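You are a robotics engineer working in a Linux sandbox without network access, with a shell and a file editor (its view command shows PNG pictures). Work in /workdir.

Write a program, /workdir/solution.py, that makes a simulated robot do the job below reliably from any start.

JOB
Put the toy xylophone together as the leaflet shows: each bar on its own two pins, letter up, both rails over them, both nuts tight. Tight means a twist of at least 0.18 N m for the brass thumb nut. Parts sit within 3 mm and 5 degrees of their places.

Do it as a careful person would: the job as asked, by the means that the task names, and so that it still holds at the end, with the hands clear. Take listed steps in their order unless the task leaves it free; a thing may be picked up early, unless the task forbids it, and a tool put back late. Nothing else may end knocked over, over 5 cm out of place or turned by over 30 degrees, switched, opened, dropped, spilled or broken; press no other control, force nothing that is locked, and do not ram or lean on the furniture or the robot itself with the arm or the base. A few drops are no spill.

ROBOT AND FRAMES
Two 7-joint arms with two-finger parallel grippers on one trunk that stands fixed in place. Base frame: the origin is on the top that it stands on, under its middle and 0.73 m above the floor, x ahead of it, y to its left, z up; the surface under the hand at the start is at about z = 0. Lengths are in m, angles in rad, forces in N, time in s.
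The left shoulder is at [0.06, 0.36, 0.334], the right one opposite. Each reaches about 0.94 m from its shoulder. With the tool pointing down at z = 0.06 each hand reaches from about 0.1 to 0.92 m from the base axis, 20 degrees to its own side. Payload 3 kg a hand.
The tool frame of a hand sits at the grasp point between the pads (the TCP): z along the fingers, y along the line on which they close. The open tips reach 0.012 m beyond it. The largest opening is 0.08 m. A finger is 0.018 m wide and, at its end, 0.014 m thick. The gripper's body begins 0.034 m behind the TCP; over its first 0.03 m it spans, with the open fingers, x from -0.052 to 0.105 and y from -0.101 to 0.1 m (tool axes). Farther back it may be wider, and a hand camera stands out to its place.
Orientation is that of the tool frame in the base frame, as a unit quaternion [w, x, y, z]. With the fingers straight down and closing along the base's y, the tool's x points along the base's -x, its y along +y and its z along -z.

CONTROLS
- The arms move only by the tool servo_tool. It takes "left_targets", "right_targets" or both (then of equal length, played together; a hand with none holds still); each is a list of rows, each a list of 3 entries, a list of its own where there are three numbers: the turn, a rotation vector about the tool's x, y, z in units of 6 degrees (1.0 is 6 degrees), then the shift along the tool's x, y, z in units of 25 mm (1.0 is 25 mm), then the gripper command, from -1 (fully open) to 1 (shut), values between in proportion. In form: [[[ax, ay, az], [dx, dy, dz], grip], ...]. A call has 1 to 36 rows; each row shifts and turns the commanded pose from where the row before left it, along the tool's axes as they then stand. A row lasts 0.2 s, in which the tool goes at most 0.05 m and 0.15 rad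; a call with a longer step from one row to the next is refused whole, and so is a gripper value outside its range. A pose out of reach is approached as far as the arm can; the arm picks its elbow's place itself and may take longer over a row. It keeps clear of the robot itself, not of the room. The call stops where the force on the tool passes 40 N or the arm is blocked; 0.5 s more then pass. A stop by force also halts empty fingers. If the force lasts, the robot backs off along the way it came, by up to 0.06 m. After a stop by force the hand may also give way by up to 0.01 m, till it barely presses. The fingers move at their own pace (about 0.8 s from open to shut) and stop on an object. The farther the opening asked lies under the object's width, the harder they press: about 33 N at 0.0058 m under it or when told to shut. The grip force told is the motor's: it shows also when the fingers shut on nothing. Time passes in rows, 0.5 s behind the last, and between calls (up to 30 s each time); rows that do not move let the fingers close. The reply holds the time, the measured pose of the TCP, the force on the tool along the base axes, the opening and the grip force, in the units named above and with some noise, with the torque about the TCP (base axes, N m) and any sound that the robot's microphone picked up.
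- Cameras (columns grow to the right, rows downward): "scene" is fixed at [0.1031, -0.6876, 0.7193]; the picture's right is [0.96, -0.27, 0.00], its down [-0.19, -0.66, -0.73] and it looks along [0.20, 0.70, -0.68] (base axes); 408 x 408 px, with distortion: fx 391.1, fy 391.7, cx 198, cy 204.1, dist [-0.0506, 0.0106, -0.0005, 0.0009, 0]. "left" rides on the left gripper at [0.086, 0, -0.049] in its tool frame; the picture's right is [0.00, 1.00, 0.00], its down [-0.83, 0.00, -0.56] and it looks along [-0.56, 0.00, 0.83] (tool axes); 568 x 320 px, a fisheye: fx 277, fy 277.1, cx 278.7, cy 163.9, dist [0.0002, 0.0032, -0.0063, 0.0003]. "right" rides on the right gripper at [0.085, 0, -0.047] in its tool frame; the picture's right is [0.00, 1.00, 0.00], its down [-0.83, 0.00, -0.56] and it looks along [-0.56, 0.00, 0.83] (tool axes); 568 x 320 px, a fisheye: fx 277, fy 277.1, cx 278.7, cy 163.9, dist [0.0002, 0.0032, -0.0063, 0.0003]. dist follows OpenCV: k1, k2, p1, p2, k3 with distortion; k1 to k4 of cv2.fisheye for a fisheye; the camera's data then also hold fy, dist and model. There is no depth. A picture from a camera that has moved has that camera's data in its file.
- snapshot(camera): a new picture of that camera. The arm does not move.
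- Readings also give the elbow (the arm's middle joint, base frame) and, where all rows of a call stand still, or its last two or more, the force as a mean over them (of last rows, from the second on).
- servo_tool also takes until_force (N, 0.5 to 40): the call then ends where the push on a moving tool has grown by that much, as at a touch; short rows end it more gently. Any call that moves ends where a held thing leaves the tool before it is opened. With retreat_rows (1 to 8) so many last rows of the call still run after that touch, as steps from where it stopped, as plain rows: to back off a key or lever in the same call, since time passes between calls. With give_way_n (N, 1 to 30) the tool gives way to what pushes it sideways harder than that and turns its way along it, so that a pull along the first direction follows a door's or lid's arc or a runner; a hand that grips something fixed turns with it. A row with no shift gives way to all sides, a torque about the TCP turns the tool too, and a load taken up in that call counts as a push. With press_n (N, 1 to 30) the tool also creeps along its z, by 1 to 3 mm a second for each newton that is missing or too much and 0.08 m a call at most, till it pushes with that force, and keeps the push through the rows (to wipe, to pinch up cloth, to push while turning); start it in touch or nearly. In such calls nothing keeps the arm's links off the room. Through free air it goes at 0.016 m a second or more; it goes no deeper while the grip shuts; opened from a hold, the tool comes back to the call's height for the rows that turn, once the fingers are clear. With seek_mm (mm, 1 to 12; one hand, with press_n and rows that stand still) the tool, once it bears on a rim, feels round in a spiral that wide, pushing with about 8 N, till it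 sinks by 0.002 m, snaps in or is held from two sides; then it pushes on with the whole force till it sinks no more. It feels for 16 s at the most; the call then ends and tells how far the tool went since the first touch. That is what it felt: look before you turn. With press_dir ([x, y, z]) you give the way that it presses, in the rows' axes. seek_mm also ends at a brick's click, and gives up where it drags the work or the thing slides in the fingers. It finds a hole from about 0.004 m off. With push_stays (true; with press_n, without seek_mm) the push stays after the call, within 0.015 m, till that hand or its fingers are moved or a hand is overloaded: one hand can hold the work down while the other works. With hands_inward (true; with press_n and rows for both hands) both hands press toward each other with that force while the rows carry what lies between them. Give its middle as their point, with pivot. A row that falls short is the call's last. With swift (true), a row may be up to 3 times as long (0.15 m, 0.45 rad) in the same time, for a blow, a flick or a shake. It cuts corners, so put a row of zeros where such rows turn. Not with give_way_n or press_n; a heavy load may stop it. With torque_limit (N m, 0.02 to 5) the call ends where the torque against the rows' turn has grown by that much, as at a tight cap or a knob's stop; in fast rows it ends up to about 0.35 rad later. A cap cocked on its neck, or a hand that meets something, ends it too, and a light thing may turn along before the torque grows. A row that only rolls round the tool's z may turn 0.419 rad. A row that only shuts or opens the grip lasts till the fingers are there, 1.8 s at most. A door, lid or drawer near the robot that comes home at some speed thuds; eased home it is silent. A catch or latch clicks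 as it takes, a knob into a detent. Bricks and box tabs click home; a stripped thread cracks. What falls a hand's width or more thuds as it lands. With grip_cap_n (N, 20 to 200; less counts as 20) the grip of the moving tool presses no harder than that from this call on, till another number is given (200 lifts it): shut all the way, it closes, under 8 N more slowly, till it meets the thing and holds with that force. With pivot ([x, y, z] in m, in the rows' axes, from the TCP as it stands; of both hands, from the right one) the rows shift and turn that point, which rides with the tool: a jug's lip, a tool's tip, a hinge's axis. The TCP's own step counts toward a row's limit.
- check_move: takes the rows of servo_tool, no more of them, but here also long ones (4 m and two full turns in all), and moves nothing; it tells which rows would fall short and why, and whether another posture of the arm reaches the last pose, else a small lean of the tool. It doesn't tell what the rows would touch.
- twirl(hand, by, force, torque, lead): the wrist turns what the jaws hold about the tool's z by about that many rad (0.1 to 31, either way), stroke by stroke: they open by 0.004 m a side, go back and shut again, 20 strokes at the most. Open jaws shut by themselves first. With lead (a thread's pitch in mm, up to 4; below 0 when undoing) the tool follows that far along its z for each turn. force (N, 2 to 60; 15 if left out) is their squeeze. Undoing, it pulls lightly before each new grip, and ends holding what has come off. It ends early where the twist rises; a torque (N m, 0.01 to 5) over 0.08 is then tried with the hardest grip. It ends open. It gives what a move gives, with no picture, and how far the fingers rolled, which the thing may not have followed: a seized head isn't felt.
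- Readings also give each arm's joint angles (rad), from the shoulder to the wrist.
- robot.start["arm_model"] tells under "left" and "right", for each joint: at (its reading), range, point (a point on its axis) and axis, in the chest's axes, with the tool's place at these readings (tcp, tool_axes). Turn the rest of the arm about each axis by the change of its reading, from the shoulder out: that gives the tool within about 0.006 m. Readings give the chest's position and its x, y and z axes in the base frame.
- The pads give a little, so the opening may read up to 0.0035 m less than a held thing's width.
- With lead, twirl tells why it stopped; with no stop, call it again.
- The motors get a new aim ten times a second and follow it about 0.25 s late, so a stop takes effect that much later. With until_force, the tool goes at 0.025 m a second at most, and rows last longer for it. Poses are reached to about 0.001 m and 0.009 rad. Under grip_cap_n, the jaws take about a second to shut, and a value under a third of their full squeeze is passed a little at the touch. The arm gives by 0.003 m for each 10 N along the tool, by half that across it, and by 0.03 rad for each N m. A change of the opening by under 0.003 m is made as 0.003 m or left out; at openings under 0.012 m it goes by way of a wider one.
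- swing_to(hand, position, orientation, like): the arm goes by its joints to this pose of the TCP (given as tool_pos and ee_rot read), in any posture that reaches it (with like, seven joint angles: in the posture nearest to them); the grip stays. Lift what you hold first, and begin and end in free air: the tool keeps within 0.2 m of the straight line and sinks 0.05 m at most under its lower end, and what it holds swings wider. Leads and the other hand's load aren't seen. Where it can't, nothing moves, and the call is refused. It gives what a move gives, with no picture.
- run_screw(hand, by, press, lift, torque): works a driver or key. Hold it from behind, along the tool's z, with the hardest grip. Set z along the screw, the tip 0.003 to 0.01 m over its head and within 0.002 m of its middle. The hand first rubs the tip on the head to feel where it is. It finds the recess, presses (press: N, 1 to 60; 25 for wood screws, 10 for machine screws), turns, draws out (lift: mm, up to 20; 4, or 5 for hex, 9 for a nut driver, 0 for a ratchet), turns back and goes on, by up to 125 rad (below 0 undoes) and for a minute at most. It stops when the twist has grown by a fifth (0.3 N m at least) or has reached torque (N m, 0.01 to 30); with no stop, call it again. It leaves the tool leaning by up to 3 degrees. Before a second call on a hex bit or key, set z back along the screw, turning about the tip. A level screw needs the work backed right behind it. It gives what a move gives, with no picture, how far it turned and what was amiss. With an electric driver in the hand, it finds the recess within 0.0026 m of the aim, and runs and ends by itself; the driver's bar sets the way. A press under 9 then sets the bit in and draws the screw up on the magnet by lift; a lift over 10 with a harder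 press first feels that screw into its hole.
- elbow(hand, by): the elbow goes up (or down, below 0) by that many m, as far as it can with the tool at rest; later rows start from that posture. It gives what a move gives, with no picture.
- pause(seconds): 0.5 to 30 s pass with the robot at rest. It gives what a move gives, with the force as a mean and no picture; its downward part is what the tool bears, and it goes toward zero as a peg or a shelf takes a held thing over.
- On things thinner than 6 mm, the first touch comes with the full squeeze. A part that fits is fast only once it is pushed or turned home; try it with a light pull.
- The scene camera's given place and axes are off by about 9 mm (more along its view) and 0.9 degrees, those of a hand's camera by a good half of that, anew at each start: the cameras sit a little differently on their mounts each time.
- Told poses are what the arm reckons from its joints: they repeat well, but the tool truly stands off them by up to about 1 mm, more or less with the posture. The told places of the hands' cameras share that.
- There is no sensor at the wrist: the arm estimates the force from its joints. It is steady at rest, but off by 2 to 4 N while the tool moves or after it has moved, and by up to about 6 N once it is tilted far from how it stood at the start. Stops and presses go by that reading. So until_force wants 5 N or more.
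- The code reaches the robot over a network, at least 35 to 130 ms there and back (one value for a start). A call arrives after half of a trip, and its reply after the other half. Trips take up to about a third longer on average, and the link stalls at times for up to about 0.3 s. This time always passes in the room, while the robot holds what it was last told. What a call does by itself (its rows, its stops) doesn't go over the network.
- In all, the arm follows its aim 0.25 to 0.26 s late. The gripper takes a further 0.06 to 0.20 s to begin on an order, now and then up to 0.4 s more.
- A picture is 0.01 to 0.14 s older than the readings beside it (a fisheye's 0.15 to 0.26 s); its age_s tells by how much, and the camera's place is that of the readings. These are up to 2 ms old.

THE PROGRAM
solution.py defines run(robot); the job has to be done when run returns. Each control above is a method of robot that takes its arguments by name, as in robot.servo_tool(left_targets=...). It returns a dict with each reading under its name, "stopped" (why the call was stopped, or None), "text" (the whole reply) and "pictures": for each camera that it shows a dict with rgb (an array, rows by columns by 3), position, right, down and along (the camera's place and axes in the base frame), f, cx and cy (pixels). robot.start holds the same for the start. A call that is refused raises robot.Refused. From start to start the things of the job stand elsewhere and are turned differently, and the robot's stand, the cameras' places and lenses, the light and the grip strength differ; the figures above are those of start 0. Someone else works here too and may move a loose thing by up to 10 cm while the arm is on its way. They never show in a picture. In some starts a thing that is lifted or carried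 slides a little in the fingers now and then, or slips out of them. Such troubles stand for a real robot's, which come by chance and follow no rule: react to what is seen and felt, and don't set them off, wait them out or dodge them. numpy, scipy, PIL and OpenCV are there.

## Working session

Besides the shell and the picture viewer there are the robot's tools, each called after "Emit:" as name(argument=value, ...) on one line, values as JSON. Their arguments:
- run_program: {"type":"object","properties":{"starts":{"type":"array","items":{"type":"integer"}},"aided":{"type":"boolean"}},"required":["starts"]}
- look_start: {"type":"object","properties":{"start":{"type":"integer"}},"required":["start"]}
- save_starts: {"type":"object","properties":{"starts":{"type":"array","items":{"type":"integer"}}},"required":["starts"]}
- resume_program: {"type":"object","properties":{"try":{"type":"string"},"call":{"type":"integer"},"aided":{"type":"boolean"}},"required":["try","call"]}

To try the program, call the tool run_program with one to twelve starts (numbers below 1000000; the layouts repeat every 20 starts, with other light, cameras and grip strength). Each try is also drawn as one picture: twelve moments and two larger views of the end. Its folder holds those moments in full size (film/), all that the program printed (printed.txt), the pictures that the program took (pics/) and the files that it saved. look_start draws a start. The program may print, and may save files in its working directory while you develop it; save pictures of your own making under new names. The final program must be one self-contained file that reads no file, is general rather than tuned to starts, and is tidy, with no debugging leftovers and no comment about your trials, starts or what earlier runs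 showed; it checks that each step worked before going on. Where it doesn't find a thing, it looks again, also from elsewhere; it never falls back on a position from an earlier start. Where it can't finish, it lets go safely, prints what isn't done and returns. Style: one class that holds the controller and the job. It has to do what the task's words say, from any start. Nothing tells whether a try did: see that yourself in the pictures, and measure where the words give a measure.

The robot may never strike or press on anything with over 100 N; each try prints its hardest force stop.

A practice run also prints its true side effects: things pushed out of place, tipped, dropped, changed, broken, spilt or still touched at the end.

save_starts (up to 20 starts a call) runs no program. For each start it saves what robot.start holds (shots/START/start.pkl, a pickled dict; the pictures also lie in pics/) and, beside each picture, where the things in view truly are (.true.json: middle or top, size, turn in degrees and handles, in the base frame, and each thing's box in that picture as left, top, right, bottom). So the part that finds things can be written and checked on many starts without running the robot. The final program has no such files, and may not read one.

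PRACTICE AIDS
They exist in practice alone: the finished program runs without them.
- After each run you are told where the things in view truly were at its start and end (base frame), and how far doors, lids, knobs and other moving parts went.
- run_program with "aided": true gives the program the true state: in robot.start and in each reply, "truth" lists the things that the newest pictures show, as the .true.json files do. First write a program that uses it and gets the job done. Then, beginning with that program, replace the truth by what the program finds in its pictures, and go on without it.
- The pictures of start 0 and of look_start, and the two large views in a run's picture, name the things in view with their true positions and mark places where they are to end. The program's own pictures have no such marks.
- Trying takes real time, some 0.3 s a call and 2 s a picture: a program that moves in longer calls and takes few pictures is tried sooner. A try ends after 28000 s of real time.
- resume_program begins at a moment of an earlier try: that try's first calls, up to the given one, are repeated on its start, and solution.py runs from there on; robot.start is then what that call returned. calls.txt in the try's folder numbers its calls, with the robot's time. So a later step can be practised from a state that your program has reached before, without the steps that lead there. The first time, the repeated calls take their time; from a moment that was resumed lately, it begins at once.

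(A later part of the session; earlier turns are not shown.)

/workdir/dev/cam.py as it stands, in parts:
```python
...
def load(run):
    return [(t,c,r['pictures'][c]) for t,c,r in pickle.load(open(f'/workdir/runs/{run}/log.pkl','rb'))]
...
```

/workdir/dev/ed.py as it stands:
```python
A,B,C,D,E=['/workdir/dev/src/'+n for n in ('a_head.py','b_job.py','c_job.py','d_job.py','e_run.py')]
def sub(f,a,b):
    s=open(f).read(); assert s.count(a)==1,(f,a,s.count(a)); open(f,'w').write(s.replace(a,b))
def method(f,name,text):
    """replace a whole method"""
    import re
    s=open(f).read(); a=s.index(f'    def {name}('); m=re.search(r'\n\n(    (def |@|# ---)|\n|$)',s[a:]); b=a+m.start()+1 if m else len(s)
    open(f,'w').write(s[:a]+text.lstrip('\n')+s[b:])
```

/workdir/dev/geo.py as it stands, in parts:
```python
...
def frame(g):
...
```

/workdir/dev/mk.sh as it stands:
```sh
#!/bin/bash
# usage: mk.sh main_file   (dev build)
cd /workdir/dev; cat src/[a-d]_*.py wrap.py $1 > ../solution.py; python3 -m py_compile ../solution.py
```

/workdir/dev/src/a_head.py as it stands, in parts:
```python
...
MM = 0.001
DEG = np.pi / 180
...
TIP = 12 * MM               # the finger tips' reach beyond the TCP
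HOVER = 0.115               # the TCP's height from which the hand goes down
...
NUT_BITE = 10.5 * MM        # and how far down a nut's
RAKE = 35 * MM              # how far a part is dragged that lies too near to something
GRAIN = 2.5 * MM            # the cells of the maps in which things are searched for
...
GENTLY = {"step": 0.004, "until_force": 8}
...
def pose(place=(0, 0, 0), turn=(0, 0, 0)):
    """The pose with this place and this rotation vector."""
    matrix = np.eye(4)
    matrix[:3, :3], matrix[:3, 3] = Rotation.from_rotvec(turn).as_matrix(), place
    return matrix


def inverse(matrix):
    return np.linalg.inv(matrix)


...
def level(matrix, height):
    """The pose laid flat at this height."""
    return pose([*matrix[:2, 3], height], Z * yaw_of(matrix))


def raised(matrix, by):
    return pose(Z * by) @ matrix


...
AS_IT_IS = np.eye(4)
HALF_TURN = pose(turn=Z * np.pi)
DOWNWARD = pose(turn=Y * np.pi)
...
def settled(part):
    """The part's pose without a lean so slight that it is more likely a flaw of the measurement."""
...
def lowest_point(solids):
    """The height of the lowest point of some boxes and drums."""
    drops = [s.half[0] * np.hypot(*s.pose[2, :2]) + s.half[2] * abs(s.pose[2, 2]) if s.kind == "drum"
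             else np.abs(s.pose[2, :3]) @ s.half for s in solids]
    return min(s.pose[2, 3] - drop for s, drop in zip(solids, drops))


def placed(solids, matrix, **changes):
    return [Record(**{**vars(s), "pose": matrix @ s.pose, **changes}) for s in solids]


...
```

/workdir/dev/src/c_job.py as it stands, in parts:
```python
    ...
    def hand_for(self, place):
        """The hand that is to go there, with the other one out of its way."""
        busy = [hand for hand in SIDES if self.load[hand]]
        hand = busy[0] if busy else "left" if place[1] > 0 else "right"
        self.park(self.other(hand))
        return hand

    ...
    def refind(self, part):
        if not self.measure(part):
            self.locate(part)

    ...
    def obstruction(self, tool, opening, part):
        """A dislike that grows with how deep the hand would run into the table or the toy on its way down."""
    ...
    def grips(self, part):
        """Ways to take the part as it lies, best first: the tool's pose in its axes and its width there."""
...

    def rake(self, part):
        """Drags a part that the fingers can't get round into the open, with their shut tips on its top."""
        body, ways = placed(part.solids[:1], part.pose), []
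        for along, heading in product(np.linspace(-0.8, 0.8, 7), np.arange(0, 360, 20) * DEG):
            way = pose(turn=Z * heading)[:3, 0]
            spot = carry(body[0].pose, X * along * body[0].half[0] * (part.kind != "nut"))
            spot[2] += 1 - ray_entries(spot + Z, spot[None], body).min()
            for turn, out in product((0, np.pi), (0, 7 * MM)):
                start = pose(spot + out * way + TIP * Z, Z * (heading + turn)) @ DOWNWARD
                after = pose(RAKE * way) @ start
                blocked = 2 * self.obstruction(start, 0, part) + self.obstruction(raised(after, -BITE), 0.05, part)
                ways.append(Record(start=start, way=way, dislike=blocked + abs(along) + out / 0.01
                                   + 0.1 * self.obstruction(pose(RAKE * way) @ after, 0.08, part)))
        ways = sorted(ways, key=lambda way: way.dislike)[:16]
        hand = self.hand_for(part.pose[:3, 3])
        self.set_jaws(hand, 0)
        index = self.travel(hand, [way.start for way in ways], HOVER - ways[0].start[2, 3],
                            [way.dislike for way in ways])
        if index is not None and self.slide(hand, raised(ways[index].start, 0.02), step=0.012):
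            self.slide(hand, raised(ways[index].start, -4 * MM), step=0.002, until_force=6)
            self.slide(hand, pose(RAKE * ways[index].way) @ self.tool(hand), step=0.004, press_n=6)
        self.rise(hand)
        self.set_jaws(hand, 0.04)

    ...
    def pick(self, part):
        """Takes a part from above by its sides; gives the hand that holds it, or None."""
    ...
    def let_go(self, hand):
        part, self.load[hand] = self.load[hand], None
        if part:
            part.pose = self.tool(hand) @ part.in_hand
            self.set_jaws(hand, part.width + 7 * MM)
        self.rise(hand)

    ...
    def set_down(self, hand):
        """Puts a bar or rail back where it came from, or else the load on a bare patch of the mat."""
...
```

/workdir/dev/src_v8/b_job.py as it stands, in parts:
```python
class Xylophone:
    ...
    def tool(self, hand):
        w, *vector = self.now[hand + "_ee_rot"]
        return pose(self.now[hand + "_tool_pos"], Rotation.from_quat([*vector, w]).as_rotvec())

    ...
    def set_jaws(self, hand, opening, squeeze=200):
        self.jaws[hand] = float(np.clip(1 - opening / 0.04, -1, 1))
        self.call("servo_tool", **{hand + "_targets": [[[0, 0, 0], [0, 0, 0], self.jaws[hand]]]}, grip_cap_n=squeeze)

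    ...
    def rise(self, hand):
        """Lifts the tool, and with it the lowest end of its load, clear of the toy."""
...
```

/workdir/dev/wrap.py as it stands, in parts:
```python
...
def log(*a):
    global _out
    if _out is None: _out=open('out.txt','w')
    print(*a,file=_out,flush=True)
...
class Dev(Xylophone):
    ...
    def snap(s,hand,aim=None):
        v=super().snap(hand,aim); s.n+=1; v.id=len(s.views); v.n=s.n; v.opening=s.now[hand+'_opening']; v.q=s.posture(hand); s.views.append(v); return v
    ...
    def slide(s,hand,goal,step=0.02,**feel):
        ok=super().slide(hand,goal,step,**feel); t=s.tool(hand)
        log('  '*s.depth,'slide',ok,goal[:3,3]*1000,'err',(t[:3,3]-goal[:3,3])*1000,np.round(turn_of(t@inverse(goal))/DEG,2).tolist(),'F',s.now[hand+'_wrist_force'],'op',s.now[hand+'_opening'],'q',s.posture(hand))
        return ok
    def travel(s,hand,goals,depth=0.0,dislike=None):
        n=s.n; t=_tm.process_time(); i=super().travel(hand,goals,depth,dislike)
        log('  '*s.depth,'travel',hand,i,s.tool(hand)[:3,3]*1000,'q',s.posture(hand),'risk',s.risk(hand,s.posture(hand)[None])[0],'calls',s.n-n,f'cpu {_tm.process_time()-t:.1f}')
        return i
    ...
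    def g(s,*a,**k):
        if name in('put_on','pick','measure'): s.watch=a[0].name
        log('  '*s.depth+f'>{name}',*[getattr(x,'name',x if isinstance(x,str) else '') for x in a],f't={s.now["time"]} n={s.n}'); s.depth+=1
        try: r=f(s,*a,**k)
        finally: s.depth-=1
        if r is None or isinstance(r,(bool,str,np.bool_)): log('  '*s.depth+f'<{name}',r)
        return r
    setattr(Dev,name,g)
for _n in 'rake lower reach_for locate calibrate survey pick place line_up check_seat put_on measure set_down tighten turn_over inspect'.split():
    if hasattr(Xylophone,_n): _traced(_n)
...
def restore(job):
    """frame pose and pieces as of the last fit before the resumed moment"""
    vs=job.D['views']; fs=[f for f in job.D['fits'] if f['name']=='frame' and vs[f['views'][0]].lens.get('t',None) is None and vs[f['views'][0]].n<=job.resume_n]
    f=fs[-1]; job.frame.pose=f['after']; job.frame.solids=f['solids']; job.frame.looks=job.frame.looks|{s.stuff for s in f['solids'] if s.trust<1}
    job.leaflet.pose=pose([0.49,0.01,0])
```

Emit:
resume_program(try="036_start41", call=365, aided=true)

```text
start 41: the program ran to its end; ended at 1027 s after 264 calls; force stops 0; side effects: none; picture: runs/037_start41/film.png
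truly, at the start (base frame, m): xylophone frame middle [0.264, 0.009, 0.035], turned -88.0 degrees; blue tone bar middle [0.242, 0.225, 0.021], turned -90.0 degrees; red tone bar middle [0.242, 0.275, 0.021], turned -90.0 degrees; pink tone bar middle [0.242, 0.325, 0.021], turned -90.0 degrees; yellow tone bar middle [0.242, 0.375, 0.021], turned -90.0 degrees; keeper rail middle [0.3, 0.425, 0.021], turned 0.0 degrees; green tone bar middle [0.229, -0.195, 0.021], turned -89.0 degrees; purple tone bar middle [0.23, -0.245, 0.021], turned -89.0 degrees; orange tone bar middle [0.231, -0.295, 0.021], turned -89.0 degrees; teal tone bar middle [0.232, -0.345, 0.021], turned -89.0 degrees; keeper rail middle [0.291, -0.393, 0.021], turned 1.0 degrees; brass thumb nut middle [0.405, 0.32, 0.017], turned 151.0 degrees; brass thumb nut middle [0.348, -0.301, 0.017], turned 15.0 degrees; xylophone leaflet middle [0.573, -0.001, 0.133], turned -91.0 degrees; pale parts board middle [0.284, -0.294, 0.01], turned -89.0 degrees
truly, at the end (base frame, m): xylophone frame middle [0.264, 0.009, 0.035], turned -88.0 degrees; blue tone bar middle [0.265, -0.045, 0.036], turned -88.0 degrees; red tone bar middle [0.261, 0.129, 0.036], turned -88.0 degrees; pink tone bar middle [0.288, 0.332, 0.019], turned -90.0 degrees; yellow tone bar middle [0.262, 0.063, 0.036], turned -88.0 degrees; keeper rail middle [0.3, 0.425, 0.021], turned 0.0 degrees; green tone bar middle [0.264, 0.03, 0.036], turned -89.0 degrees; purple tone bar middle [0.267, -0.078, 0.036], turned -88.0 degrees; orange tone bar middle [0.262, 0.096, 0.036], turned -88.0 degrees; teal tone bar middle [0.265, -0.012, 0.036], turned -88.0 degrees; keeper rail middle [0.291, -0.393, 0.021], turned 1.0 degrees;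 brass thumb nut middle [0.385, 0.002, 0.011], turned -131.0 degrees; brass thumb nut middle [0.348, -0.301, 0.017], turned 15.0 degrees; xylophone leaflet middle [0.573, -0.001, 0.133], turned -91.0 degrees; pale parts board middle [0.284, -0.294, 0.01], turned -89.0 degrees; dark parts board middle [0.295, 0.325, 0.01], turned -90.0 degrees
before [('xylophone frame', [0.264, 0.009, 0.035], 0, -88.0), ('pink tone bar', [0.288, 0.314, 0.019], 8, -89.0)] 522.8
[np.float64(13.9), np.float64(13.9), np.float64(14.5)]
before [('xylophone frame', [0.264, 0.009, 0.035], 0, -88.0), ('pink tone bar', [0.288, 0.314, 0.019], 8, -89.0)] 658.4
[np.float64(0.0), np.float64(0.0), np.float64(0.1)]
before [('xylophone frame', [0.264, 0.009, 0.035], 0, -88.0), ('pink tone bar', [0.293, 0.318, 0.019], 7, -88.0)] 723.5
[np.float64(0.0), np.float64(0.0), np.float64(0.1)]
after [('xylophone frame', [0.264, 0.009, 0.035], 0, -88.0), ('pink tone bar', [0.288, 0.332, 0.019], 8, -90.0)] 790.5
nut [('xylophone frame', [0.264, 0.009, 0.035], 0, -88.0), ('brass thumb nut', [0.405, 0.32, 0.017], 0, 151.0), ('brass thumb nut', [0.348, -0.301, 0.017], 0, 15.0)] 810.8
nut [('xylophone frame', [0.264, 0.009, 0.035], 0, -88.0), ('brass thumb nut', [0.389, 0.005, 0.009], 0, -135.0), ('brass thumb nut', [0.348, -0.301, 0.017], 0, 15.0)] 875.6
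nut [('xylophone frame', [0.264, 0.009, 0.035], 0, -88.0), ('brass thumb nut', [0.372, -0.003, 0.011], 41, -130.0), ('brass thumb nut', [0.348, -0.301, 0.017], 0, 15.0)] 919.6
nut [('xylophone frame', [0.264, 0.009, 0.035], 0, -88.0), ('brass thumb nut', [0.385, 0.002, 0.011], 41, -131.0), ('brass thumb nut', [0.348, -0.301, 0.017], 0, 15.0)] 969.5
nut [('xylophone frame', [0.264, 0.009, 0.035], 0, -88.0), ('brass thumb nut', [0.385, 0.002, 0.011], 41, -131.0), ('brass thumb nut', [0.348, -0.301, 0.017], 0, 15.0)] 1026.5
done: ['red', 'orange', 'yellow', 'green', 'teal', 'blue', 'purple'] t 1026.5 calls 264 pics 49 cpu 159 ['bar 6mm 1deg', 'bar 15mm -2deg']
```

```bash
cd /workdir/dev; awk '/>rake/{f=1} f{print} /<rake/{f=0}' ../runs/037_start41/out.txt | cut -c1-200; grep -n "press" ../runs/037_start41/calls.txt | head
```

```text
>rake pink bar t=522.8 n=2
   travel left 0 [349.5  36.7 115.5] q [-0.8 -0.9  1.7  2.5  1.3  1.  -0.3] risk [0.1] calls 1 cpu 0.3
   slide True [349.3  37.2  55.2] err [-0.3  0.5  0.3] [0.11, -0.02, -0.04] F [0.6, 1.5, 0.8] op 0.0 q [-0.9 -1.   1.9  2.5  1.4  0.9 -0.4]
   slide True [349.3  37.2  31.2] err [ 0.2  0.4 -0.7] [-0.34, 0.06, -0.04] F [-0.1, -0.1, 0.9] op 0.0 q [-1.  -0.9  2.1  2.5  1.4  0.8 -0.4]
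   slide False [382.4  25.6  30.5] err [ -0.5   0.1 -15.4] [-0.0, 0.0, -0.0] F [-0.6, 0.1, 0.9] op 0.0 q [-1.1 -0.9  2.1  2.3  1.4  0.8 -0.4]
   slide True [381.9  25.7 115. ] err [-0.3  0.1 -0.4] [-0.02, -0.11, 0.0] F [1.2, -1.5, -2.8] op 0.0 q [-0.9 -0.8  1.8  2.4  1.1  0.9 -0.3]
<rake None
>rake pink bar t=658.4 n=73
   travel left 4 [294.4 311.6 115. ] q [-1.1  0.2  1.5  2.7  2.5 -0.4 -1.5] risk [1.] calls 3 cpu 4.0
   slide True [288.8 313.4  55.6] err [ 0.6 -0.  -0.6] [-0.12, 0.32, -0.01] F [1.1, -0.1, 1.1] op 0.0 q [-0.4  0.3  0.9  2.8  2.1 -0.3 -1. ]
   STOP servo_tool stopped in row 12 (left hand): the force on the tool changed by as much as was asked; the commanded pose now l
   slide False [288.8 313.4  31.6] err [-0.4  0.5  5.5] [0.03, 0.25, -0.12] F [1.6, 0.0, 3.9] op 0.0 q [-0.1  0.3  0.6  2.9  2.  -0.2 -0.8]
   slide True [315.2 336.4  37.1] err [ 0.5 -0.3 -0.6] [0.05, -0.47, -0.0] F [0.3, -1.9, -1.3] op 0.0 q [-0.3  0.3  0.7  2.8  1.9 -0.2 -0.9]
   slide True [315.7 336.1 115. ] err [ 0.1 -0.3 -0.5] [0.0, 0.0, -0.0] F [0.0, -0.8, -2.3] op 0.0 q [-1.1  0.3  1.4  2.7  2.4 -0.5 -1.5]
<rake None
>rake pink bar t=723.5 n=101
   travel left 12 [295.5 317.9 114.8] q [-1.1  0.2  1.4  2.7  2.6 -0.4 -0.2] risk [1.] calls 3 cpu 4.0
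   slide True [293.6 317.9  55.1] err [ 0.3 -0.7 -0.1] [0.06, 0.1, -0.16] F [0.4, 0.5, 2.2] op 0.0 q [-0.4  0.3  0.9  2.8  2.2 -0.3  0.3]
   STOP servo_tool stopped in row 11 (left hand): the force on the tool changed by as much as was asked; the commanded pose now l
   slide False [293.6 317.9  31.1] err [-0.8  0.7  6. ] [0.21, 0.14, -0.16] F [0.6, -0.3, 5.5] op 0.0 q [-0.1  0.3  0.6  2.8  2.  -0.2  0.5]
   slide True [275.3 348.9  37.1] err [ 0.7 -0.5  0. ] [-0.16, -0.04, -0.1] F [1.4, -0.9, 0.1] op 0.0 q [ 0.1  0.2  0.3  2.9  2.  -0.1  0.5]
   slide True [276.  348.4  76.1] err [0.5 0.7 0.4] [-0.0, 0.0, -0.16] F [-0.7, 0.8, -0.2] op 0.0 q [-0.9  0.3  1.3  2.9  2.2 -0.3  0.2]
   slide True [299.4 347.1 115. ] err [-0.9 -0.1 -0.5] [0.1, -0.06, 0.35] F [0.1, 1.2, -2.4] op 0.0 q [-1.3  0.3  1.5  2.8  2.4 -0.5 -0.1]
<rake None
>rake thumb nut t=875.6 n=193
   swing 0 tilt 0 0 0 rot 85 z 0.12 0.12 0.12 dev 0.00 [-1.  -0.8  1.8  2.4  1.1  0.9 -1. ] [ 0.  -0.2 -0.1 -0.   0.2  0.2  1.4] [389.9   5.1 115. ] err 0.34
   travel left 1 [389.8   5.4 114.9] q [-1.2 -0.5  2.1  2.4  0.8  0.6  0.6] risk [0.1] calls 7 cpu 0.9
   slide True [389.9   5.1  50.1] err [-0.4 -0.  -0.1] [0.17, -0.32, 0.04] F [1.0, -1.1, 0.9] op 0.0 q [-1.4 -0.6  2.3  2.4  1.   0.6  0.5]
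   STOP servo_tool stopped in row 12 (left hand): the force on the tool changed by as much as was asked; the commanded pose now l
   slide False [389.9   5.1  26.1] err [ 0.3 -0.6  4.5] [-0.27, 0.19, 0.04] F [0.8, -0.7, 1.6] op 0.0 q [-1.4 -0.7  2.4  2.3  1.   0.5  0.5]
   slide True [357.3  -7.5  30.6] err [-1.  -0.3 -2.1] [-0.0, -0.0, -0.11] F [2.8, -0.9, 1.0] op 0.0 q [-1.3 -0.6  2.4  2.4  1.   0.5  0.5]
   slide True [356.3  -7.8 115. ] err [-0.1  0.6 -0.2] [-0.13, 0.09, -0.0] F [0.3, -1.8, -0.5] op 0.0 q [-1.1 -0.4  2.1  2.5  0.7  0.6  0.7]
<rake None
>rake thumb nut t=919.6 n=217
   travel right 0 [370.5  -3.9 115.2] q [ 0.7  0.2  0.2  2.5 -0.1  0.5  0.6] risk [0.1] calls 2 cpu 0.3
   slide True [370.5  -3.8  52.7] err [-0.3  0.   0.2] [-0.0, 0.0, 0.15] F [0.2, -1.2, -0.3] op 0.0 q [ 0.7  0.4  0.1  2.5 -0.1  0.3  0.6]
   STOP servo_tool stopped in row 11 (right hand): the force on the tool changed by as much as was asked; the commanded pose now 
   slide False [370.5  -3.8  28.7] err [0.2 0.6 9.5] [0.02, -0.11, 0.15] F [-0.3, -0.5, 1.7] op 0.0 q [ 0.7  0.4  0.1  2.5 -0.1  0.3  0.6]
   slide False [403.6   8.8  38.2] err [ -0.2  -0.8 -11.7] [-0.04, 0.23, -0.56] F [0.1, 0.5, 0.6] op 0.0 q [ 0.7  0.5  0.1  2.3 -0.1  0.3  0.6]
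   slide True [403.4   8.  115. ] err [ 0.  -0.6  0.4] [0.02, -0.11, -0.0] F [-0.8, 0.2, 0.3] op 0.0 q [ 0.7  0.3  0.2  2.4 -0.1  0.5  0.5]
<rake None
>rake thumb nut t=969.5 n=240
   travel left 0 [387.2   3.1 115.1] q [ 0.7  0.2  0.1  2.5 -0.1  0.5  1.2] risk [0.1] calls 2 cpu 0.3
   slide True [387.3   3.4  52.4] err [-0.1  0.5 -0.5] [-0.0, 0.0, 0.04] F [0.5, -1.5, 1.0] op 0.0 q [ 0.7  0.4  0.1  2.4 -0.1  0.3  1.3]
   STOP servo_tool stopped in row 9 (left hand): the force on the tool changed by as much as was asked; the commanded pose now li
   slide False [387.3   3.4  28.4] err [-0.3 -0.3  9.5] [-0.0, 0.0, 0.04] F [-0.1, 0.6, 1.5] op 0.0 q [ 0.7  0.4  0.1  2.4 -0.1  0.3  1.3]
   slide False [419.9  15.1  37.9] err [  0.6   0.6 -15.7] [0.0, 0.0, -0.0] F [-1.1, -1.2, -0.4] op 0.0 q [ 0.7  0.5  0.1  2.4 -0.1  0.3  1.2]
   slide True [420.5  15.7 115. ] err [-1.2 -0.2 -0.4] [0.0, 0.0, -0.0] F [0.3, -0.3, -1.7] op 0.0 q [ 0.6  0.2  0.1  2.4 -0.1  0.5  1.2]
<rake None
```

```bash
cd /workdir/dev; sed -i 's/step=0.004, press_n=6)/step=0.004, press_n=10)/' src/c_job.py; cat > m13.py <<'P'
RESUME='036_start41'
def main(job):
    job.resume_n=375; restore(job); job.leaflet.pose=job.D['leaflet']
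    for b in job.bars[:7]: b.done=True; b.on_frame=b.seat
    bar=job.bars[7]; bar.pose=pose([0.288,0.314,0.019]); job.watch='pink'
    def rep(tag,w='pink'):
        job.snap('left'); print(tag,[(x['name'][:5],x['centre'],x['tilt'],x['yaw']) for x in job.robot.truth if w in x['name'] or 'frame' in x['name']],job.now['time'])
    def drop(x,y,roll,z):
        job.refind(bar); h=job.pick(bar)
        goals=[level(job.frame.pose,0)@pose([x,y,z],X*roll*DEG)@t@inverse(bar.in_hand) for t in (AS_IT_IS,HALF_TURN)]
        i=job.travel(h,goals,0.05); job.slide(h,goals[i],**GENTLY); job.let_go(h); job.refind(bar); rep('dropped')
    drop(0,0.08,0,0.04)
    for k in range(2):
        bar.pose=settled(bar); print([round(float(g.dislike),1) for g in job.grips(bar)[:3]])
        job.rake(bar); job.refind(bar); rep('raked')
    drop(0,0.078,-60,0.034)
    for k in range(2):
        bar.pose=settled(bar); print([round(float(g.dislike),1) for g in job.grips(bar)[:3]])
        job.rake(bar); job.refind(bar); rep('raked')
P
./mk.sh m13.py
```

```text
(no output)
```

Emit:
resume_program(try="036_start41", call=365, aided=true)

```text
start 41: the program ran to its end; ended at 595 s after 45 calls; force stops 0; side effects: xylo pink is still touched; picture: runs/038_start41/film.png
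truly, at the start (base frame, m): xylophone frame middle [0.264, 0.009, 0.035], turned -88.0 degrees; blue tone bar middle [0.242, 0.225, 0.021], turned -90.0 degrees; red tone bar middle [0.242, 0.275, 0.021], turned -90.0 degrees; pink tone bar middle [0.242, 0.325, 0.021], turned -90.0 degrees; yellow tone bar middle [0.242, 0.375, 0.021], turned -90.0 degrees; keeper rail middle [0.3, 0.425, 0.021], turned 0.0 degrees; green tone bar middle [0.229, -0.195, 0.021], turned -89.0 degrees; purple tone bar middle [0.23, -0.245, 0.021], turned -89.0 degrees; orange tone bar middle [0.231, -0.295, 0.021], turned -89.0 degrees; teal tone bar middle [0.232, -0.345, 0.021], turned -89.0 degrees; keeper rail middle [0.291, -0.393, 0.021], turned 1.0 degrees; brass thumb nut middle [0.405, 0.32, 0.017], turned 151.0 degrees; brass thumb nut middle [0.348, -0.301, 0.017], turned 15.0 degrees; xylophone leaflet middle [0.573, -0.001, 0.133], turned -91.0 degrees; pale parts board middle [0.284, -0.294, 0.01], turned -89.0 degrees
truly, at the end (base frame, m): xylophone frame middle [0.264, 0.009, 0.035], turned -88.0 degrees; blue tone bar middle [0.265, -0.045, 0.036], turned -88.0 degrees; red tone bar middle [0.261, 0.129, 0.036], turned -88.0 degrees; pink tone bar middle [0.287, 0.314, 0.111], turned -89.0 degrees; yellow tone bar middle [0.262, 0.063, 0.036], turned -88.0 degrees; keeper rail middle [0.3, 0.425, 0.021], turned 0.0 degrees; green tone bar middle [0.264, 0.03, 0.036], turned -89.0 degrees; purple tone bar middle [0.267, -0.078, 0.036], turned -88.0 degrees; orange tone bar middle [0.262, 0.096, 0.036], turned -88.0 degrees; teal tone bar middle [0.265, -0.012, 0.036], turned -88.0 degrees; keeper rail middle [0.291, -0.393, 0.021], turned 1.0 degrees;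 brass thumb nut middle [0.348, -0.301, 0.017], turned 15.0 degrees; dark parts board middle [0.295, 0.325, 0.01], turned -90.0 degrees; buggy wing middle [0.4, 0.6, 0.043], turned -90.0 degrees; buggy bumper middle [0.305, 0.64, 0.007], turned 0.0 degrees; buggy aerial middle [0.4, 0.655, 0.058], turned -90.0 degrees
job.refind(bar); rep('dropped')
                                            ~~~~~^^^
TypeError: list indices must be integers or slices, not NoneType

done: ['red', 'orange', 'yellow', 'green', 'teal', 'blue', 'purple'] t 595.2 calls 45 pics 6 cpu 26 []
```

```bash
cd /workdir/dev; sed -i 's/job.travel(h,goals,0.05)/job.travel(h,goals,0.08)/; s/drop(0,0.078,-60,0.034)/drop(0,0.078,-50,0.04)/' m13.py; ./mk.sh m13.py
```

```text
(no output)
```

Emit:
resume_program(try="036_start41", call=365, aided=true)

```text
start 41: the program ran to its end; ended at 741 s after 121 calls; force stops 2, the hardest at 40 N; side effects: none; picture: runs/039_start41/film.png
truly, at the start (base frame, m): xylophone frame middle [0.264, 0.009, 0.035], turned -88.0 degrees; blue tone bar middle [0.242, 0.225, 0.021], turned -90.0 degrees; red tone bar middle [0.242, 0.275, 0.021], turned -90.0 degrees; pink tone bar middle [0.242, 0.325, 0.021], turned -90.0 degrees; yellow tone bar middle [0.242, 0.375, 0.021], turned -90.0 degrees; keeper rail middle [0.3, 0.425, 0.021], turned 0.0 degrees; green tone bar middle [0.229, -0.195, 0.021], turned -89.0 degrees; purple tone bar middle [0.23, -0.245, 0.021], turned -89.0 degrees; orange tone bar middle [0.231, -0.295, 0.021], turned -89.0 degrees; teal tone bar middle [0.232, -0.345, 0.021], turned -89.0 degrees; keeper rail middle [0.291, -0.393, 0.021], turned 1.0 degrees; brass thumb nut middle [0.405, 0.32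, 0.017], turned 151.0 degrees; brass thumb nut middle [0.348, -0.301, 0.017], turned 15.0 degrees; xylophone leaflet middle [0.573, -0.001, 0.133], turned -91.0 degrees; pale parts board middle [0.284, -0.294, 0.01], turned -89.0 degrees
truly, at the end (base frame, m): xylophone frame middle [0.264, 0.009, 0.035], turned -88.0 degrees; blue tone bar middle [0.266, -0.044, 0.036], turned -88.0 degrees; red tone bar middle [0.261, 0.129, 0.036], turned -88.0 degrees; pink tone bar middle [0.336, 0.015, 0.005], turned -173.0 degrees; yellow tone bar middle [0.262, 0.063, 0.036], turned -89.0 degrees; keeper rail middle [0.3, 0.425, 0.021], turned 0.0 degrees; green tone bar middle [0.264, 0.03, 0.036], turned -89.0 degrees; purple tone bar middle [0.267, -0.078, 0.036], turned -88.0 degrees; orange tone bar middle [0.262, 0.096, 0.036], turned -88.0 degrees; teal tone bar middle [0.265, -0.012, 0.036], turned -88.0 degrees; keeper rail middle [0.291, -0.393, 0.021], turned 1.0 degrees; brass thumb nut middle [0.405, 0.32, 0.017], turned 151.0 degrees; brass thumb nut middle [0.348, -0.301, 0.017], turned 15.0 degrees; xylophone leaflet middle [0.573, -0.001, 0.133], turned -91.0 degrees; pale parts board middle [0.284, -0.294, 0.01], turned -89.0 degrees; dark parts board middle [0.295, 0.325, 0.01], turned -90.0 degrees
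dropped [('xylop', [0.264, 0.009, 0.035], 0, -88.0), ('pink ', [0.335, 0.015, 0.005], 0, -173.0)] 628.5
[24.0, 24.0, 25.6]
raked [('xylop', [0.264, 0.009, 0.035], 0, -88.0), ('pink ', [0.336, 0.015, 0.005], 0, -173.0)] 669.4
[24.1, 24.1, 25.8]
raked [('xylop', [0.264, 0.009, 0.035], 0, -88.0), ('pink ', [0.336, 0.015, 0.005], 0, -173.0)] 710.2
w, *vector = self.now[hand + "_ee_rot"]
                          ~~~~~^~~~~~~~~~~
TypeError: unsupported operand type(s) for +: 'NoneType' and 'str'

done: ['red', 'orange', 'yellow', 'green', 'teal', 'blue', 'purple'] t 741.3 calls 121 pics 23 cpu 61 ['bar 4mm 0deg']
```

```bash
cd /workdir/dev; awk '/>rake/{f=1} f{print} /<rake/{f=0}' ../runs/039_start41/out.txt | cut -c1-220; grep -n "STOP" ../runs/039_start41/out.txt | cut -c1-200; python3 - <<'P'
import pickle,cv2,numpy as np,sys
sys.path.insert(0,'/workdir')
D=pickle.load(open('/workdir/runs/039_start41/log.pkl','rb'))
V=D['views']
ims=[cv2.resize(V[i].lens['rgb'],None,fx=1.1,fy=1.1) for i in (6,7,8,9)]
cv2.imwrite('/tmp/a.png',np.vstack([np.hstack(ims[:2]),np.hstack(ims[2:])])[...,::-1])
P
```

```text
>rake pink bar t=628.5 n=63
   travel left 0 [341.2 -24.7 114.8] q [ 2.3  0.8 -1.3  2.4  1.1  0.9  0.2] risk [0.1] calls 1 cpu 0.2
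   slide True [340.7 -24.9  41.2] err [-0.6 -0.6  0.3] [0.0, 0.11, -0.23] F [0.8, -0.3, 0.1] op 0.0 q [ 2.1  0.9 -1.1  2.3  1.3  0.8  0.1]
   STOP servo_tool stopped in row 13 (left hand): the force on the tool changed by as much as was asked; the commanded pose now l
   slide False [340.7 -24.9  17.2] err [-0.1  0.2  4.1] [-0.0, -0.0, 0.34] F [0.9, -0.8, 2.1] op 0.0 q [ 2.1  0.9 -1.   2.3  1.3  0.7  0.1]
   STOP servo_tool stopped in row 3 (left hand): the force on the tool passed its limit at 40 N (the readings are from after the 
   slide False [375.6 -24.7  21.3] err [-30.6  -1.1  -0.2] [-0.0, 0.11, -0.11] F [-1.1, -0.3, 3.5] op 0.0001 q [ 2.1  0.9 -1.   2.3  1.3  0.7  0.1]
   slide True [345.  -25.8 115. ] err [-0.2  1.1 -0.1] [0.0, -0.0, -0.0] F [2.1, -1.1, -1.7] op 0.0 q [ 2.3  0.7 -1.3  2.4  1.   0.8  0.2]
<rake None
>rake pink bar t=669.4 n=82
   travel left 0 [341.2 -25.2 115.1] q [ 2.3  0.9 -1.4  2.4  1.2  1.   0.2] risk [0.1] calls 1 cpu 0.2
   slide True [341.3 -24.9  41.1] err [ 0.4 -0.1 -0.3] [0.11, 0.11, -0.23] F [0.1, -1.5, -0.2] op 0.0 q [ 2.1  0.9 -1.1  2.3  1.3  0.8  0.1]
   STOP servo_tool stopped in row 12 (left hand): the force on the tool changed by as much as was asked; the commanded pose now l
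   slide False [341.3 -24.9  17.1] err [ 0.9 -0.1  4.2] [0.0, -0.11, -0.34] F [0.7, -2.2, -0.7] op 0.0 q [ 2.1  0.9 -1.   2.3  1.3  0.7  0.1]
   STOP servo_tool stopped in row 3 (left hand): the force on the tool passed its limit at 40 N (the readings are from after the 
   slide False [377.2 -25.   21.3] err [-32.5  -0.5  -0.3] [0.0, 0.11, -0.0] F [-0.4, -0.7, -1.0] op 0.0 q [ 2.1  0.9 -1.   2.3  1.3  0.7  0.1]
   slide True [344.7 -25.5 115. ] err [-0.8  0.2  0.2] [0.0, 0.0, 0.0] F [1.7, 0.5, -1.6] op 0.0 q [ 2.3  0.7 -1.3  2.4  1.1  0.8  0.2]
<rake None
79:   STOP servo_tool stopped in row 13 (left hand): the force on the tool changed by as much as was asked; the commanded pose now l
81:   STOP servo_tool stopped in row 3 (left hand): the force on the tool passed its limit at 40 N (the readings are from after the 
116:   STOP servo_tool stopped in row 12 (left hand): the force on the tool changed by as much as was asked; the commanded pose now l
118:   STOP servo_tool stopped in row 3 (left hand): the force on the tool passed its limit at 40 N (the readings are from after the 
186:   STOP servo_tool stopped in row 2 (left hand): the force on the tool changed by as much as was asked; the commanded pose now li
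```

View /tmp/a.png

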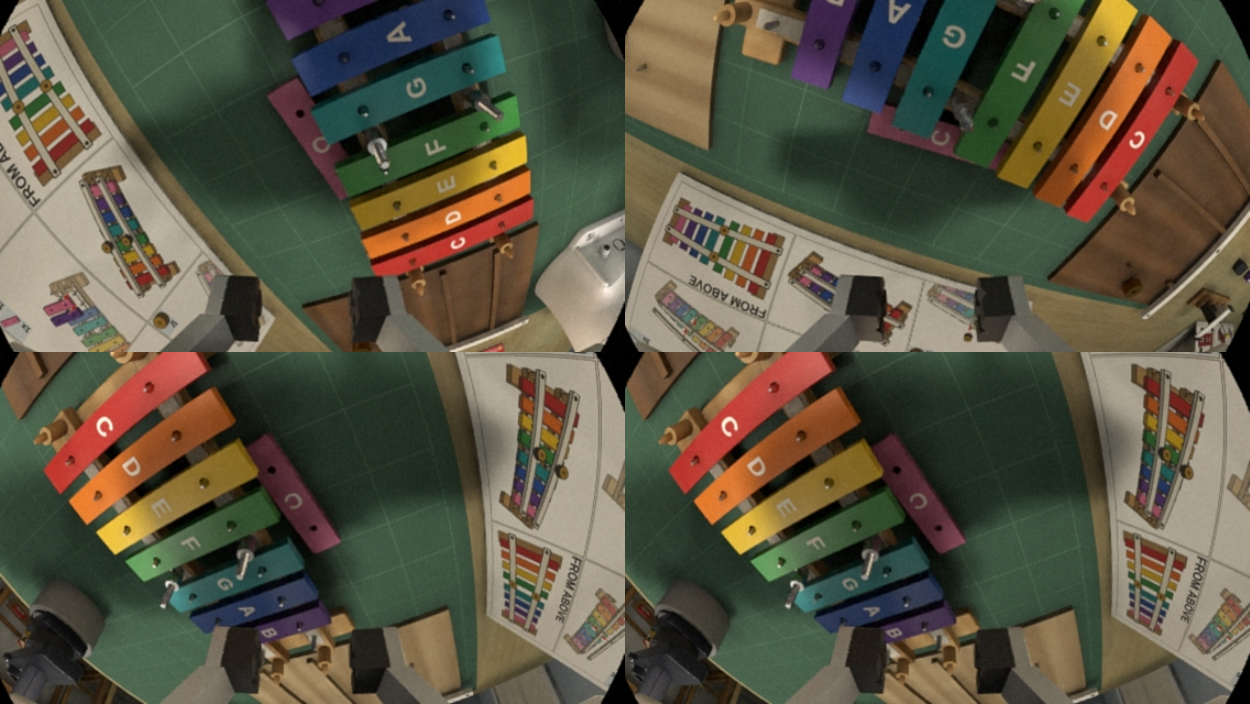

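```bash
cd /workdir/dev; python3 - <<'P'
from ed import *
sub(C,'''            self.slide(hand, pose(RAKE * ways[index].way) @ self.tool(hand), step=0.004, press_n=10)
''','''            self.slide(hand, raised(self.tool(hand), -1.5 * MM))
            self.slide(hand, pose(RAKE * ways[index].way) @ self.tool(hand), step=0.003, until_force=15)
''')
P
./mk.sh m13.py
```

```text
(no output)
```

Emit:
resume_program(try="036_start41", call=365, aided=true)

```text
start 41: the program ran to its end; ended at 866 s after 184 calls; force stops 0; side effects: none; picture: runs/040_start41/film.png
truly, at the start (base frame, m): xylophone frame middle [0.264, 0.009, 0.035], turned -88.0 degrees; blue tone bar middle [0.242, 0.225, 0.021], turned -90.0 degrees; red tone bar middle [0.242, 0.275, 0.021], turned -90.0 degrees; pink tone bar middle [0.242, 0.325, 0.021], turned -90.0 degrees; yellow tone bar middle [0.242, 0.375, 0.021], turned -90.0 degrees; keeper rail middle [0.3, 0.425, 0.021], turned 0.0 degrees; green tone bar middle [0.229, -0.195, 0.021], turned -89.0 degrees; purple tone bar middle [0.23, -0.245, 0.021], turned -89.0 degrees; orange tone bar middle [0.231, -0.295, 0.021], turned -89.0 degrees; teal tone bar middle [0.232, -0.345, 0.021], turned -89.0 degrees; keeper rail middle [0.291, -0.393, 0.021], turned 1.0 degrees; brass thumb nut middle [0.405, 0.32, 0.017], turned 151.0 degrees; brass thumb nut middle [0.348, -0.301, 0.017], turned 15.0 degrees; xylophone leaflet middle [0.573, -0.001, 0.133], turned -91.0 degrees; pale parts board middle [0.284, -0.294, 0.01], turned -89.0 degrees
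truly, at the end (base frame, m): xylophone frame middle [0.264, 0.009, 0.035], turned -88.0 degrees; blue tone bar middle [0.265, -0.044, 0.036], turned -88.0 degrees; red tone bar middle [0.261, 0.129, 0.036], turned -88.0 degrees; pink tone bar middle [0.345, 0.014, 0.005], turned 174.0 degrees; yellow tone bar middle [0.262, 0.063, 0.036], turned -88.0 degrees; keeper rail middle [0.3, 0.425, 0.021], turned 0.0 degrees; green tone bar middle [0.264, 0.03, 0.036], turned -89.0 degrees; purple tone bar middle [0.267, -0.078, 0.036], turned -88.0 degrees; orange tone bar middle [0.262, 0.096, 0.036], turned -88.0 degrees; teal tone bar middle [0.264, -0.011, 0.036], turned -89.0 degrees; keeper rail middle [0.291, -0.393, 0.021], turned 1.0 degrees; brass thumb nut middle [0.348, -0.301, 0.017], turned 15.0 degrees; xylophone leaflet middle [0.573, -0.001, 0.133], turned -91.0 degrees; dark parts board middle [0.295, 0.325, 0.01], turned -90.0 degrees; pale parts board middle [0.284, -0.294, 0.01], turned -89.0 degrees
dropped [('xylop', [0.264, 0.009, 0.035], 0, -88.0), ('pink ', [0.344, 0.012, 0.005], 0, -179.0)] 627.6
[23.9, 23.9, 24.9]
raked [('xylop', [0.264, 0.009, 0.035], 0, -88.0), ('pink ', [0.358, 0.011, 0.005], 0, -178.0)] 672.0
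[11.5, 11.5, 12.4]
raked [('xylop', [0.264, 0.009, 0.035], 0, -88.0), ('pink ', [0.366, 0.013, 0.005], 0, -178.0)] 713.6
dropped [('xylop', [0.264, 0.009, 0.035], 0, -88.0), ('pink ', [0.336, 0.013, 0.005], 0, 173.0)] 778.5
[25.9, 25.9, 27.1]
raked [('xylop', [0.264, 0.009, 0.035], 0, -88.0), ('pink ', [0.337, 0.014, 0.005], 0, 172.0)] 822.0
[25.3, 25.3, 25.9]
raked [('xylop', [0.264, 0.009, 0.035], 0, -88.0), ('pink ', [0.345, 0.014, 0.005], 0, 174.0)] 865.6
done: ['red', 'orange', 'yellow', 'green', 'teal', 'blue', 'purple'] t 865.6 calls 184 pics 36 cpu 90 ['bar 14mm 1deg', 'bar 8mm 0deg', 'bar 8mm 2deg']
```

```bash
cd /workdir/dev; awk '/>rake/{f=1} f{print} /<rake/{f=0}' ../runs/040_start41/out.txt | cut -c1-150 | grep -v travel
```

```text
>rake pink bar t=627.6 n=63
   slide True [346.2 -28.3  41.3] err [0.1 0.4 0.1] [-0.23, 0.11, 0.23] F [0.6, -0.3, -0.3] op 0.0 q [ 2.1  0.9 -1.1  2.3  1.3  0.8  0.1]
   STOP servo_tool stopped in row 13 (left hand): the force on the tool changed by as much as was asked; the commanded pose now l
   slide False [346.2 -28.3  17.3] err [-0.5 -0.5  3.7] [-0.23, 0.11, 0.11] F [0.9, -0.7, 1.8] op 0.0 q [ 2.1  0.9 -1.   2.3  1.3  0.7  0.1]
   slide True [345.7 -28.8  19.5] err [0.1 0.  1.5] [0.0, -0.11, 0.11] F [0.5, -0.4, 4.3] op 0.0 q [ 2.1  0.9 -1.   2.3  1.3  0.7  0.1]
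   slide True [380.8 -28.8  21. ] err [ 1.3  0.4 -0.2] [-0.0, -0.0, -0.0] F [1.4, -0.1, 3.5] op 0.0 q [ 2.   0.9 -1.   2.2  1.3  0.8  0.1]
   slide True [382.1 -28.4 115. ] err [-1.6  0.  -1. ] [0.34, 0.0, -0.11] F [0.3, 0.7, -2.0] op 0.0 q [ 2.1  0.8 -1.2  2.3  1.1  0.9  0.2]
<rake None
>rake pink bar t=672.0 n=83
   slide True [359.9 -15.6  41.1] err [ 0.4  0.6 -0. ] [0.27, -0.19, -0.08] F [0.5, 0.1, 1.3] op 0.0 q [ 2.1  0.9 -1.1  2.3  1.3  0.8  0.4]
   STOP servo_tool stopped in row 12 (left hand): the force on the tool changed by as much as was asked; the commanded pose now l
   slide False [359.9 -15.6  17.1] err [ 0.6 -0.4  4.1] [-0.21, -0.15, -0.08] F [1.6, 0.6, 1.2] op 0.0 q [ 2.   0.9 -1.   2.3  1.3  0.7  0.4]
   slide True [360.5 -16.   19.7] err [-0.9 -0.1  1.5] [0.0, 0.0, 0.0] F [2.0, 1.1, 3.5] op 0.0 q [ 2.   0.9 -1.   2.3  1.3  0.7  0.4]
   STOP servo_tool stopped in row 7 (left hand): the force on the tool changed by as much as was asked; the commanded pose now li
   slide False [392.5  -4.1  21.2] err [-18.6  -6.7  -0.1] [0.0, 0.0, 0.0] F [1.3, -0.3, 4.9] op 0.0 q [ 2.   0.9 -1.   2.3  1.3  0.7  0.4]
   slide True [373.9 -10.8 115. ] err [-0.7 -0.2 -2.1] [-0.11, -0.02, -0.11] F [-0.3, 0.0, -2.8] op 0.0 q [ 2.2  0.7 -1.2  2.4  1.   0.8  0.5]
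<rake None
>rake pink bar t=778.5 n=144
   slide True [339.2 -26.7  41.1] err [-1.4 -0.4 -0.8] [0.11, 0.46, -0.11] F [2.2, 0.0, -0.5] op 0.0 q [ 2.1  0.9 -1.1  2.3  1.3  0.8  0.1]
   STOP servo_tool stopped in row 12 (left hand): the force on the tool changed by as much as was asked; the commanded pose now l
   slide False [339.2 -26.7  17.1] err [0.4 0.3 4.1] [0.11, -0.11, -0.11] F [0.7, -0.4, 1.0] op 0.0 q [ 2.1  0.9 -1.   2.3  1.3  0.7  0.1]
   slide True [339.6 -26.4  19.7] err [0.  0.  1.5] [-0.0, -0.11, -0.0] F [0.0, -0.1, 3.2] op 0.0 q [ 2.1  0.9 -1.   2.3  1.3  0.7  0.1]
   slide True [374.6 -26.4  21.2] err [ 0.1  0.1 -1.4] [0.0, -0.0, -0.0] F [-1.3, -0.9, 0.9] op 0.0 q [ 2.   0.9 -1.   2.2  1.3  0.7  0.1]
   slide True [374.7 -26.3 115. ] err [-0.9 -0.1  0. ] [-0.11, 0.0, -0.0] F [0.8, -1.4, -1.8] op 0.0 q [ 2.2  0.8 -1.2  2.3  1.1  0.9  0.2]
<rake None
>rake pink bar t=822.0 n=164
   slide True [343.5  53.9  41.1] err [ 0.1  0.5 -0.3] [0.11, -0.11, -0.11] F [0.3, -1.6, 3.6] op 0.0 q [ 2.2  1.  -1.2  2.5  1.4  0.9 -0.1]
   STOP servo_tool stopped in row 12 (left hand): the force on the tool changed by as much as was asked; the commanded pose now l
   slide False [343.5  53.9  17.1] err [ 0.1 -0.2  4.1] [-0.23, 0.23, -0.11] F [-0.4, -0.3, 1.4] op 0.0 q [ 2.1  0.9 -1.   2.5  1.4  0.7 -0.1]
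   slide True [343.6  53.7  19.7] err [0.  0.  1.4] [0.0, 0.0, 0.11] F [-0.9, 0.1, 3.9] op 0.0 q [ 2.1  0.9 -1.   2.5  1.4  0.7 -0.1]
   slide True [378.6  53.7  21.1] err [-0.5  0.2 -2. ] [0.11, 0.11, -0.0] F [0.4, 0.7, -0.2] op 0.0 q [ 2.   0.9 -1.   2.4  1.4  0.8 -0.1]
   slide True [378.1  53.9 115. ] err [-0.6  0.7  0.8] [-0.11, -0.0, -0.11] F [0.4, -1.3, -2.6] op 0.0 q [ 2.2  0.8 -1.4  2.5  1.1  0.9 -0. ]
<rake None
```

```bash
cd /workdir/dev; python3 - <<'P'
from ed import *
import re
s=open(C).read(); s=s.replace('def rake(','def nudge('); open(C,'w').write(s)
method(C,'nudge','''
    def nudge(self, part):
        """Pushes a part that the fingers can't get round into the open, with their shut tips aslant on its end."""
        body, ways, nut = placed(part.solids[:1], part.pose)[0], [], part.kind == "nut"
        middle = level(body.pose, lowest_point(placed(part.solids[:2], part.pose)) + TIP + 2 * MM)
        edge = np.abs(middle[:3, 1] @ body.pose[:3, :3]) @ body.half * (not nut)
        for side, aside, slant, roll in product(range(0, 360, 45 if nut else 180), {0, -edge, edge}, (-30, 0, 30),
                                                range(0, 360, 90)):
            end = middle @ pose(turn=Z * side * DEG) @ pose(-body.half[0] * X)
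            start = end @ pose([-(17 if roll % 180 else 12) * MM, aside, 0], Z * roll * DEG) @ DOWNWARD
            way = NUDGE * (end @ pose(turn=Z * slant * DEG))[:3, 0]
            blocked = max(self.obstruction(pose(share * way) @ start, 0, part) for share in (0, 0.5, 1))
            cramped = sum(self.obstruction(pose(way) @ end @ DOWNWARD, opening, part) for opening in (0.03, 0.06))
            ways.append(Record(start=start, way=way, dislike=2 * blocked + cramped + abs(aside) / 0.02))
        ways = sorted(ways, key=lambda way: way.dislike)[:12]
        hand, starts = self.hand_for(middle[:3, 3]), [way.start for way in ways]
        self.set_jaws(hand, 0)
        index = self.travel(hand, starts, HOVER - middle[2, 3], [way.dislike for way in ways])
        if index is not None:
            self.slide(hand, raised(starts[index], 0.045), step=0.012)
            if not self.slide(hand, starts[index], **GENTLY):
                self.slide(hand, raised(self.tool(hand), 1.5 * MM))
            self.slide(hand, pose(ways[index].way) @ self.tool(hand), **GENTLY)
        self.rise(hand)
        self.set_jaws(hand, 0.04)
''')
sub(A,'''RAKE = 35 * MM              # how far a part is dragged that lies too near to something''','''NUDGE = 50 * MM             # how far a part is pushed that lies too near to something''')
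P
sed -i "s/for _n in 'rake lower /for _n in 'nudge lower /" wrap.py; sed -i 's/job.rake/job.nudge/g; s/raked/nudged/g' m13.py
python3 - <<'P'
s=open('/workdir/dev/m13.py').read()
s=s[:s.index('    drop(0,0.08')]+'''    for a in ((0,0.08,0,0.04),(0,0.074,-75,0.05),(0.02,-0.075,10,0.04)):
        drop(*a)
        for k in range(3):
            bar.pose=settled(bar); d=job.grips(bar)[0].dislike; print(round(float(d),1))
            if d<8: break
            job.nudge(bar); job.refind(bar); rep('nudged')
'''
s=s.replace("i=job.travel(h,goals,0.08);","i=job.travel(h,goals,0.08)\n        if i is None: print('no way'); job.set_down(h); return\n       ")
open('/workdir/dev/m13.py','w').write(s)
P
./mk.sh m13.py
```

```text
(no output)
```

Emit:
resume_program(try="036_start41", call=365, aided=true)

```text
start 41: the program ran to its end; ended at 1037 s after 305 calls; force stops 0; side effects: none; picture: runs/041_start41/film.png
truly, at the start (base frame, m): xylophone frame middle [0.264, 0.009, 0.035], turned -88.0 degrees; blue tone bar middle [0.242, 0.225, 0.021], turned -90.0 degrees; red tone bar middle [0.242, 0.275, 0.021], turned -90.0 degrees; pink tone bar middle [0.242, 0.325, 0.021], turned -90.0 degrees; yellow tone bar middle [0.242, 0.375, 0.021], turned -90.0 degrees; keeper rail middle [0.3, 0.425, 0.021], turned 0.0 degrees; green tone bar middle [0.229, -0.195, 0.021], turned -89.0 degrees; purple tone bar middle [0.23, -0.245, 0.021], turned -89.0 degrees; orange tone bar middle [0.231, -0.295, 0.021], turned -89.0 degrees; teal tone bar middle [0.232, -0.345, 0.021], turned -89.0 degrees; keeper rail middle [0.291, -0.393, 0.021], turned 1.0 degrees; brass thumb nut middle [0.405, 0.32, 0.017], turned 151.0 degrees; brass thumb nut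 middle [0.348, -0.301, 0.017], turned 15.0 degrees; xylophone leaflet middle [0.573, -0.001, 0.133], turned -91.0 degrees; pale parts board middle [0.284, -0.294, 0.01], turned -89.0 degrees
truly, at the end (base frame, m): xylophone frame middle [0.264, 0.009, 0.035], turned -88.0 degrees; blue tone bar middle [0.265, -0.045, 0.036], turned -88.0 degrees; red tone bar middle [0.261, 0.129, 0.036], turned -88.0 degrees; pink tone bar middle [0.311, 0.055, 0.005], turned -144.0 degrees; yellow tone bar middle [0.262, 0.063, 0.036], turned -89.0 degrees; keeper rail middle [0.3, 0.425, 0.021], turned 0.0 degrees; green tone bar middle [0.263, 0.03, 0.036], turned -89.0 degrees; purple tone bar middle [0.267, -0.078, 0.036], turned -88.0 degrees; orange tone bar middle [0.262, 0.096, 0.036], turned -88.0 degrees; teal tone bar middle [0.265, -0.012, 0.036], turned -88.0 degrees; keeper rail middle [0.291, -0.393, 0.021], turned 1.0 degrees; brass thumb nut middle [0.405, 0.32, 0.017], turned 151.0 degrees; brass thumb nut middle [0.348, -0.301, 0.017], turned 15.0 degrees; pale parts board middle [0.284, -0.294, 0.01], turned -89.0 degrees; buggy wing middle [0.4, 0.6, 0.043], turned -90.0 degrees; buggy aerial middle [0.4, 0.655, 0.058], turned -90.0 degrees
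dropped [('xylop', [0.264, 0.009, 0.035], 0, -88.0), ('pink ', [0.332, 0.019, 0.005], 0, -160.0)] 622.7
24.0
nudged [('xylop', [0.264, 0.009, 0.035], 0, -88.0), ('pink ', [0.325, 0.035, 0.005], 0, -152.0)] 661.7
18.6
nudged [('xylop', [0.264, 0.009, 0.035], 0, -88.0), ('pink ', [0.32, 0.042, 0.005], 0, -150.0)] 701.2
22.4
olution.py", line 989, in locate
    raise RuntimeError(f"the {subject.name} is nowhere to be seen")
RuntimeError: the pink bar is nowhere to be seen

done: ['red', 'orange', 'yellow', 'green', 'teal', 'blue', 'purple'] t 1036.5 calls 305 pics 65 cpu 102 ['bar 17mm 8deg', 'bar 9mm 2deg', 'bar 16mm 6deg']
```

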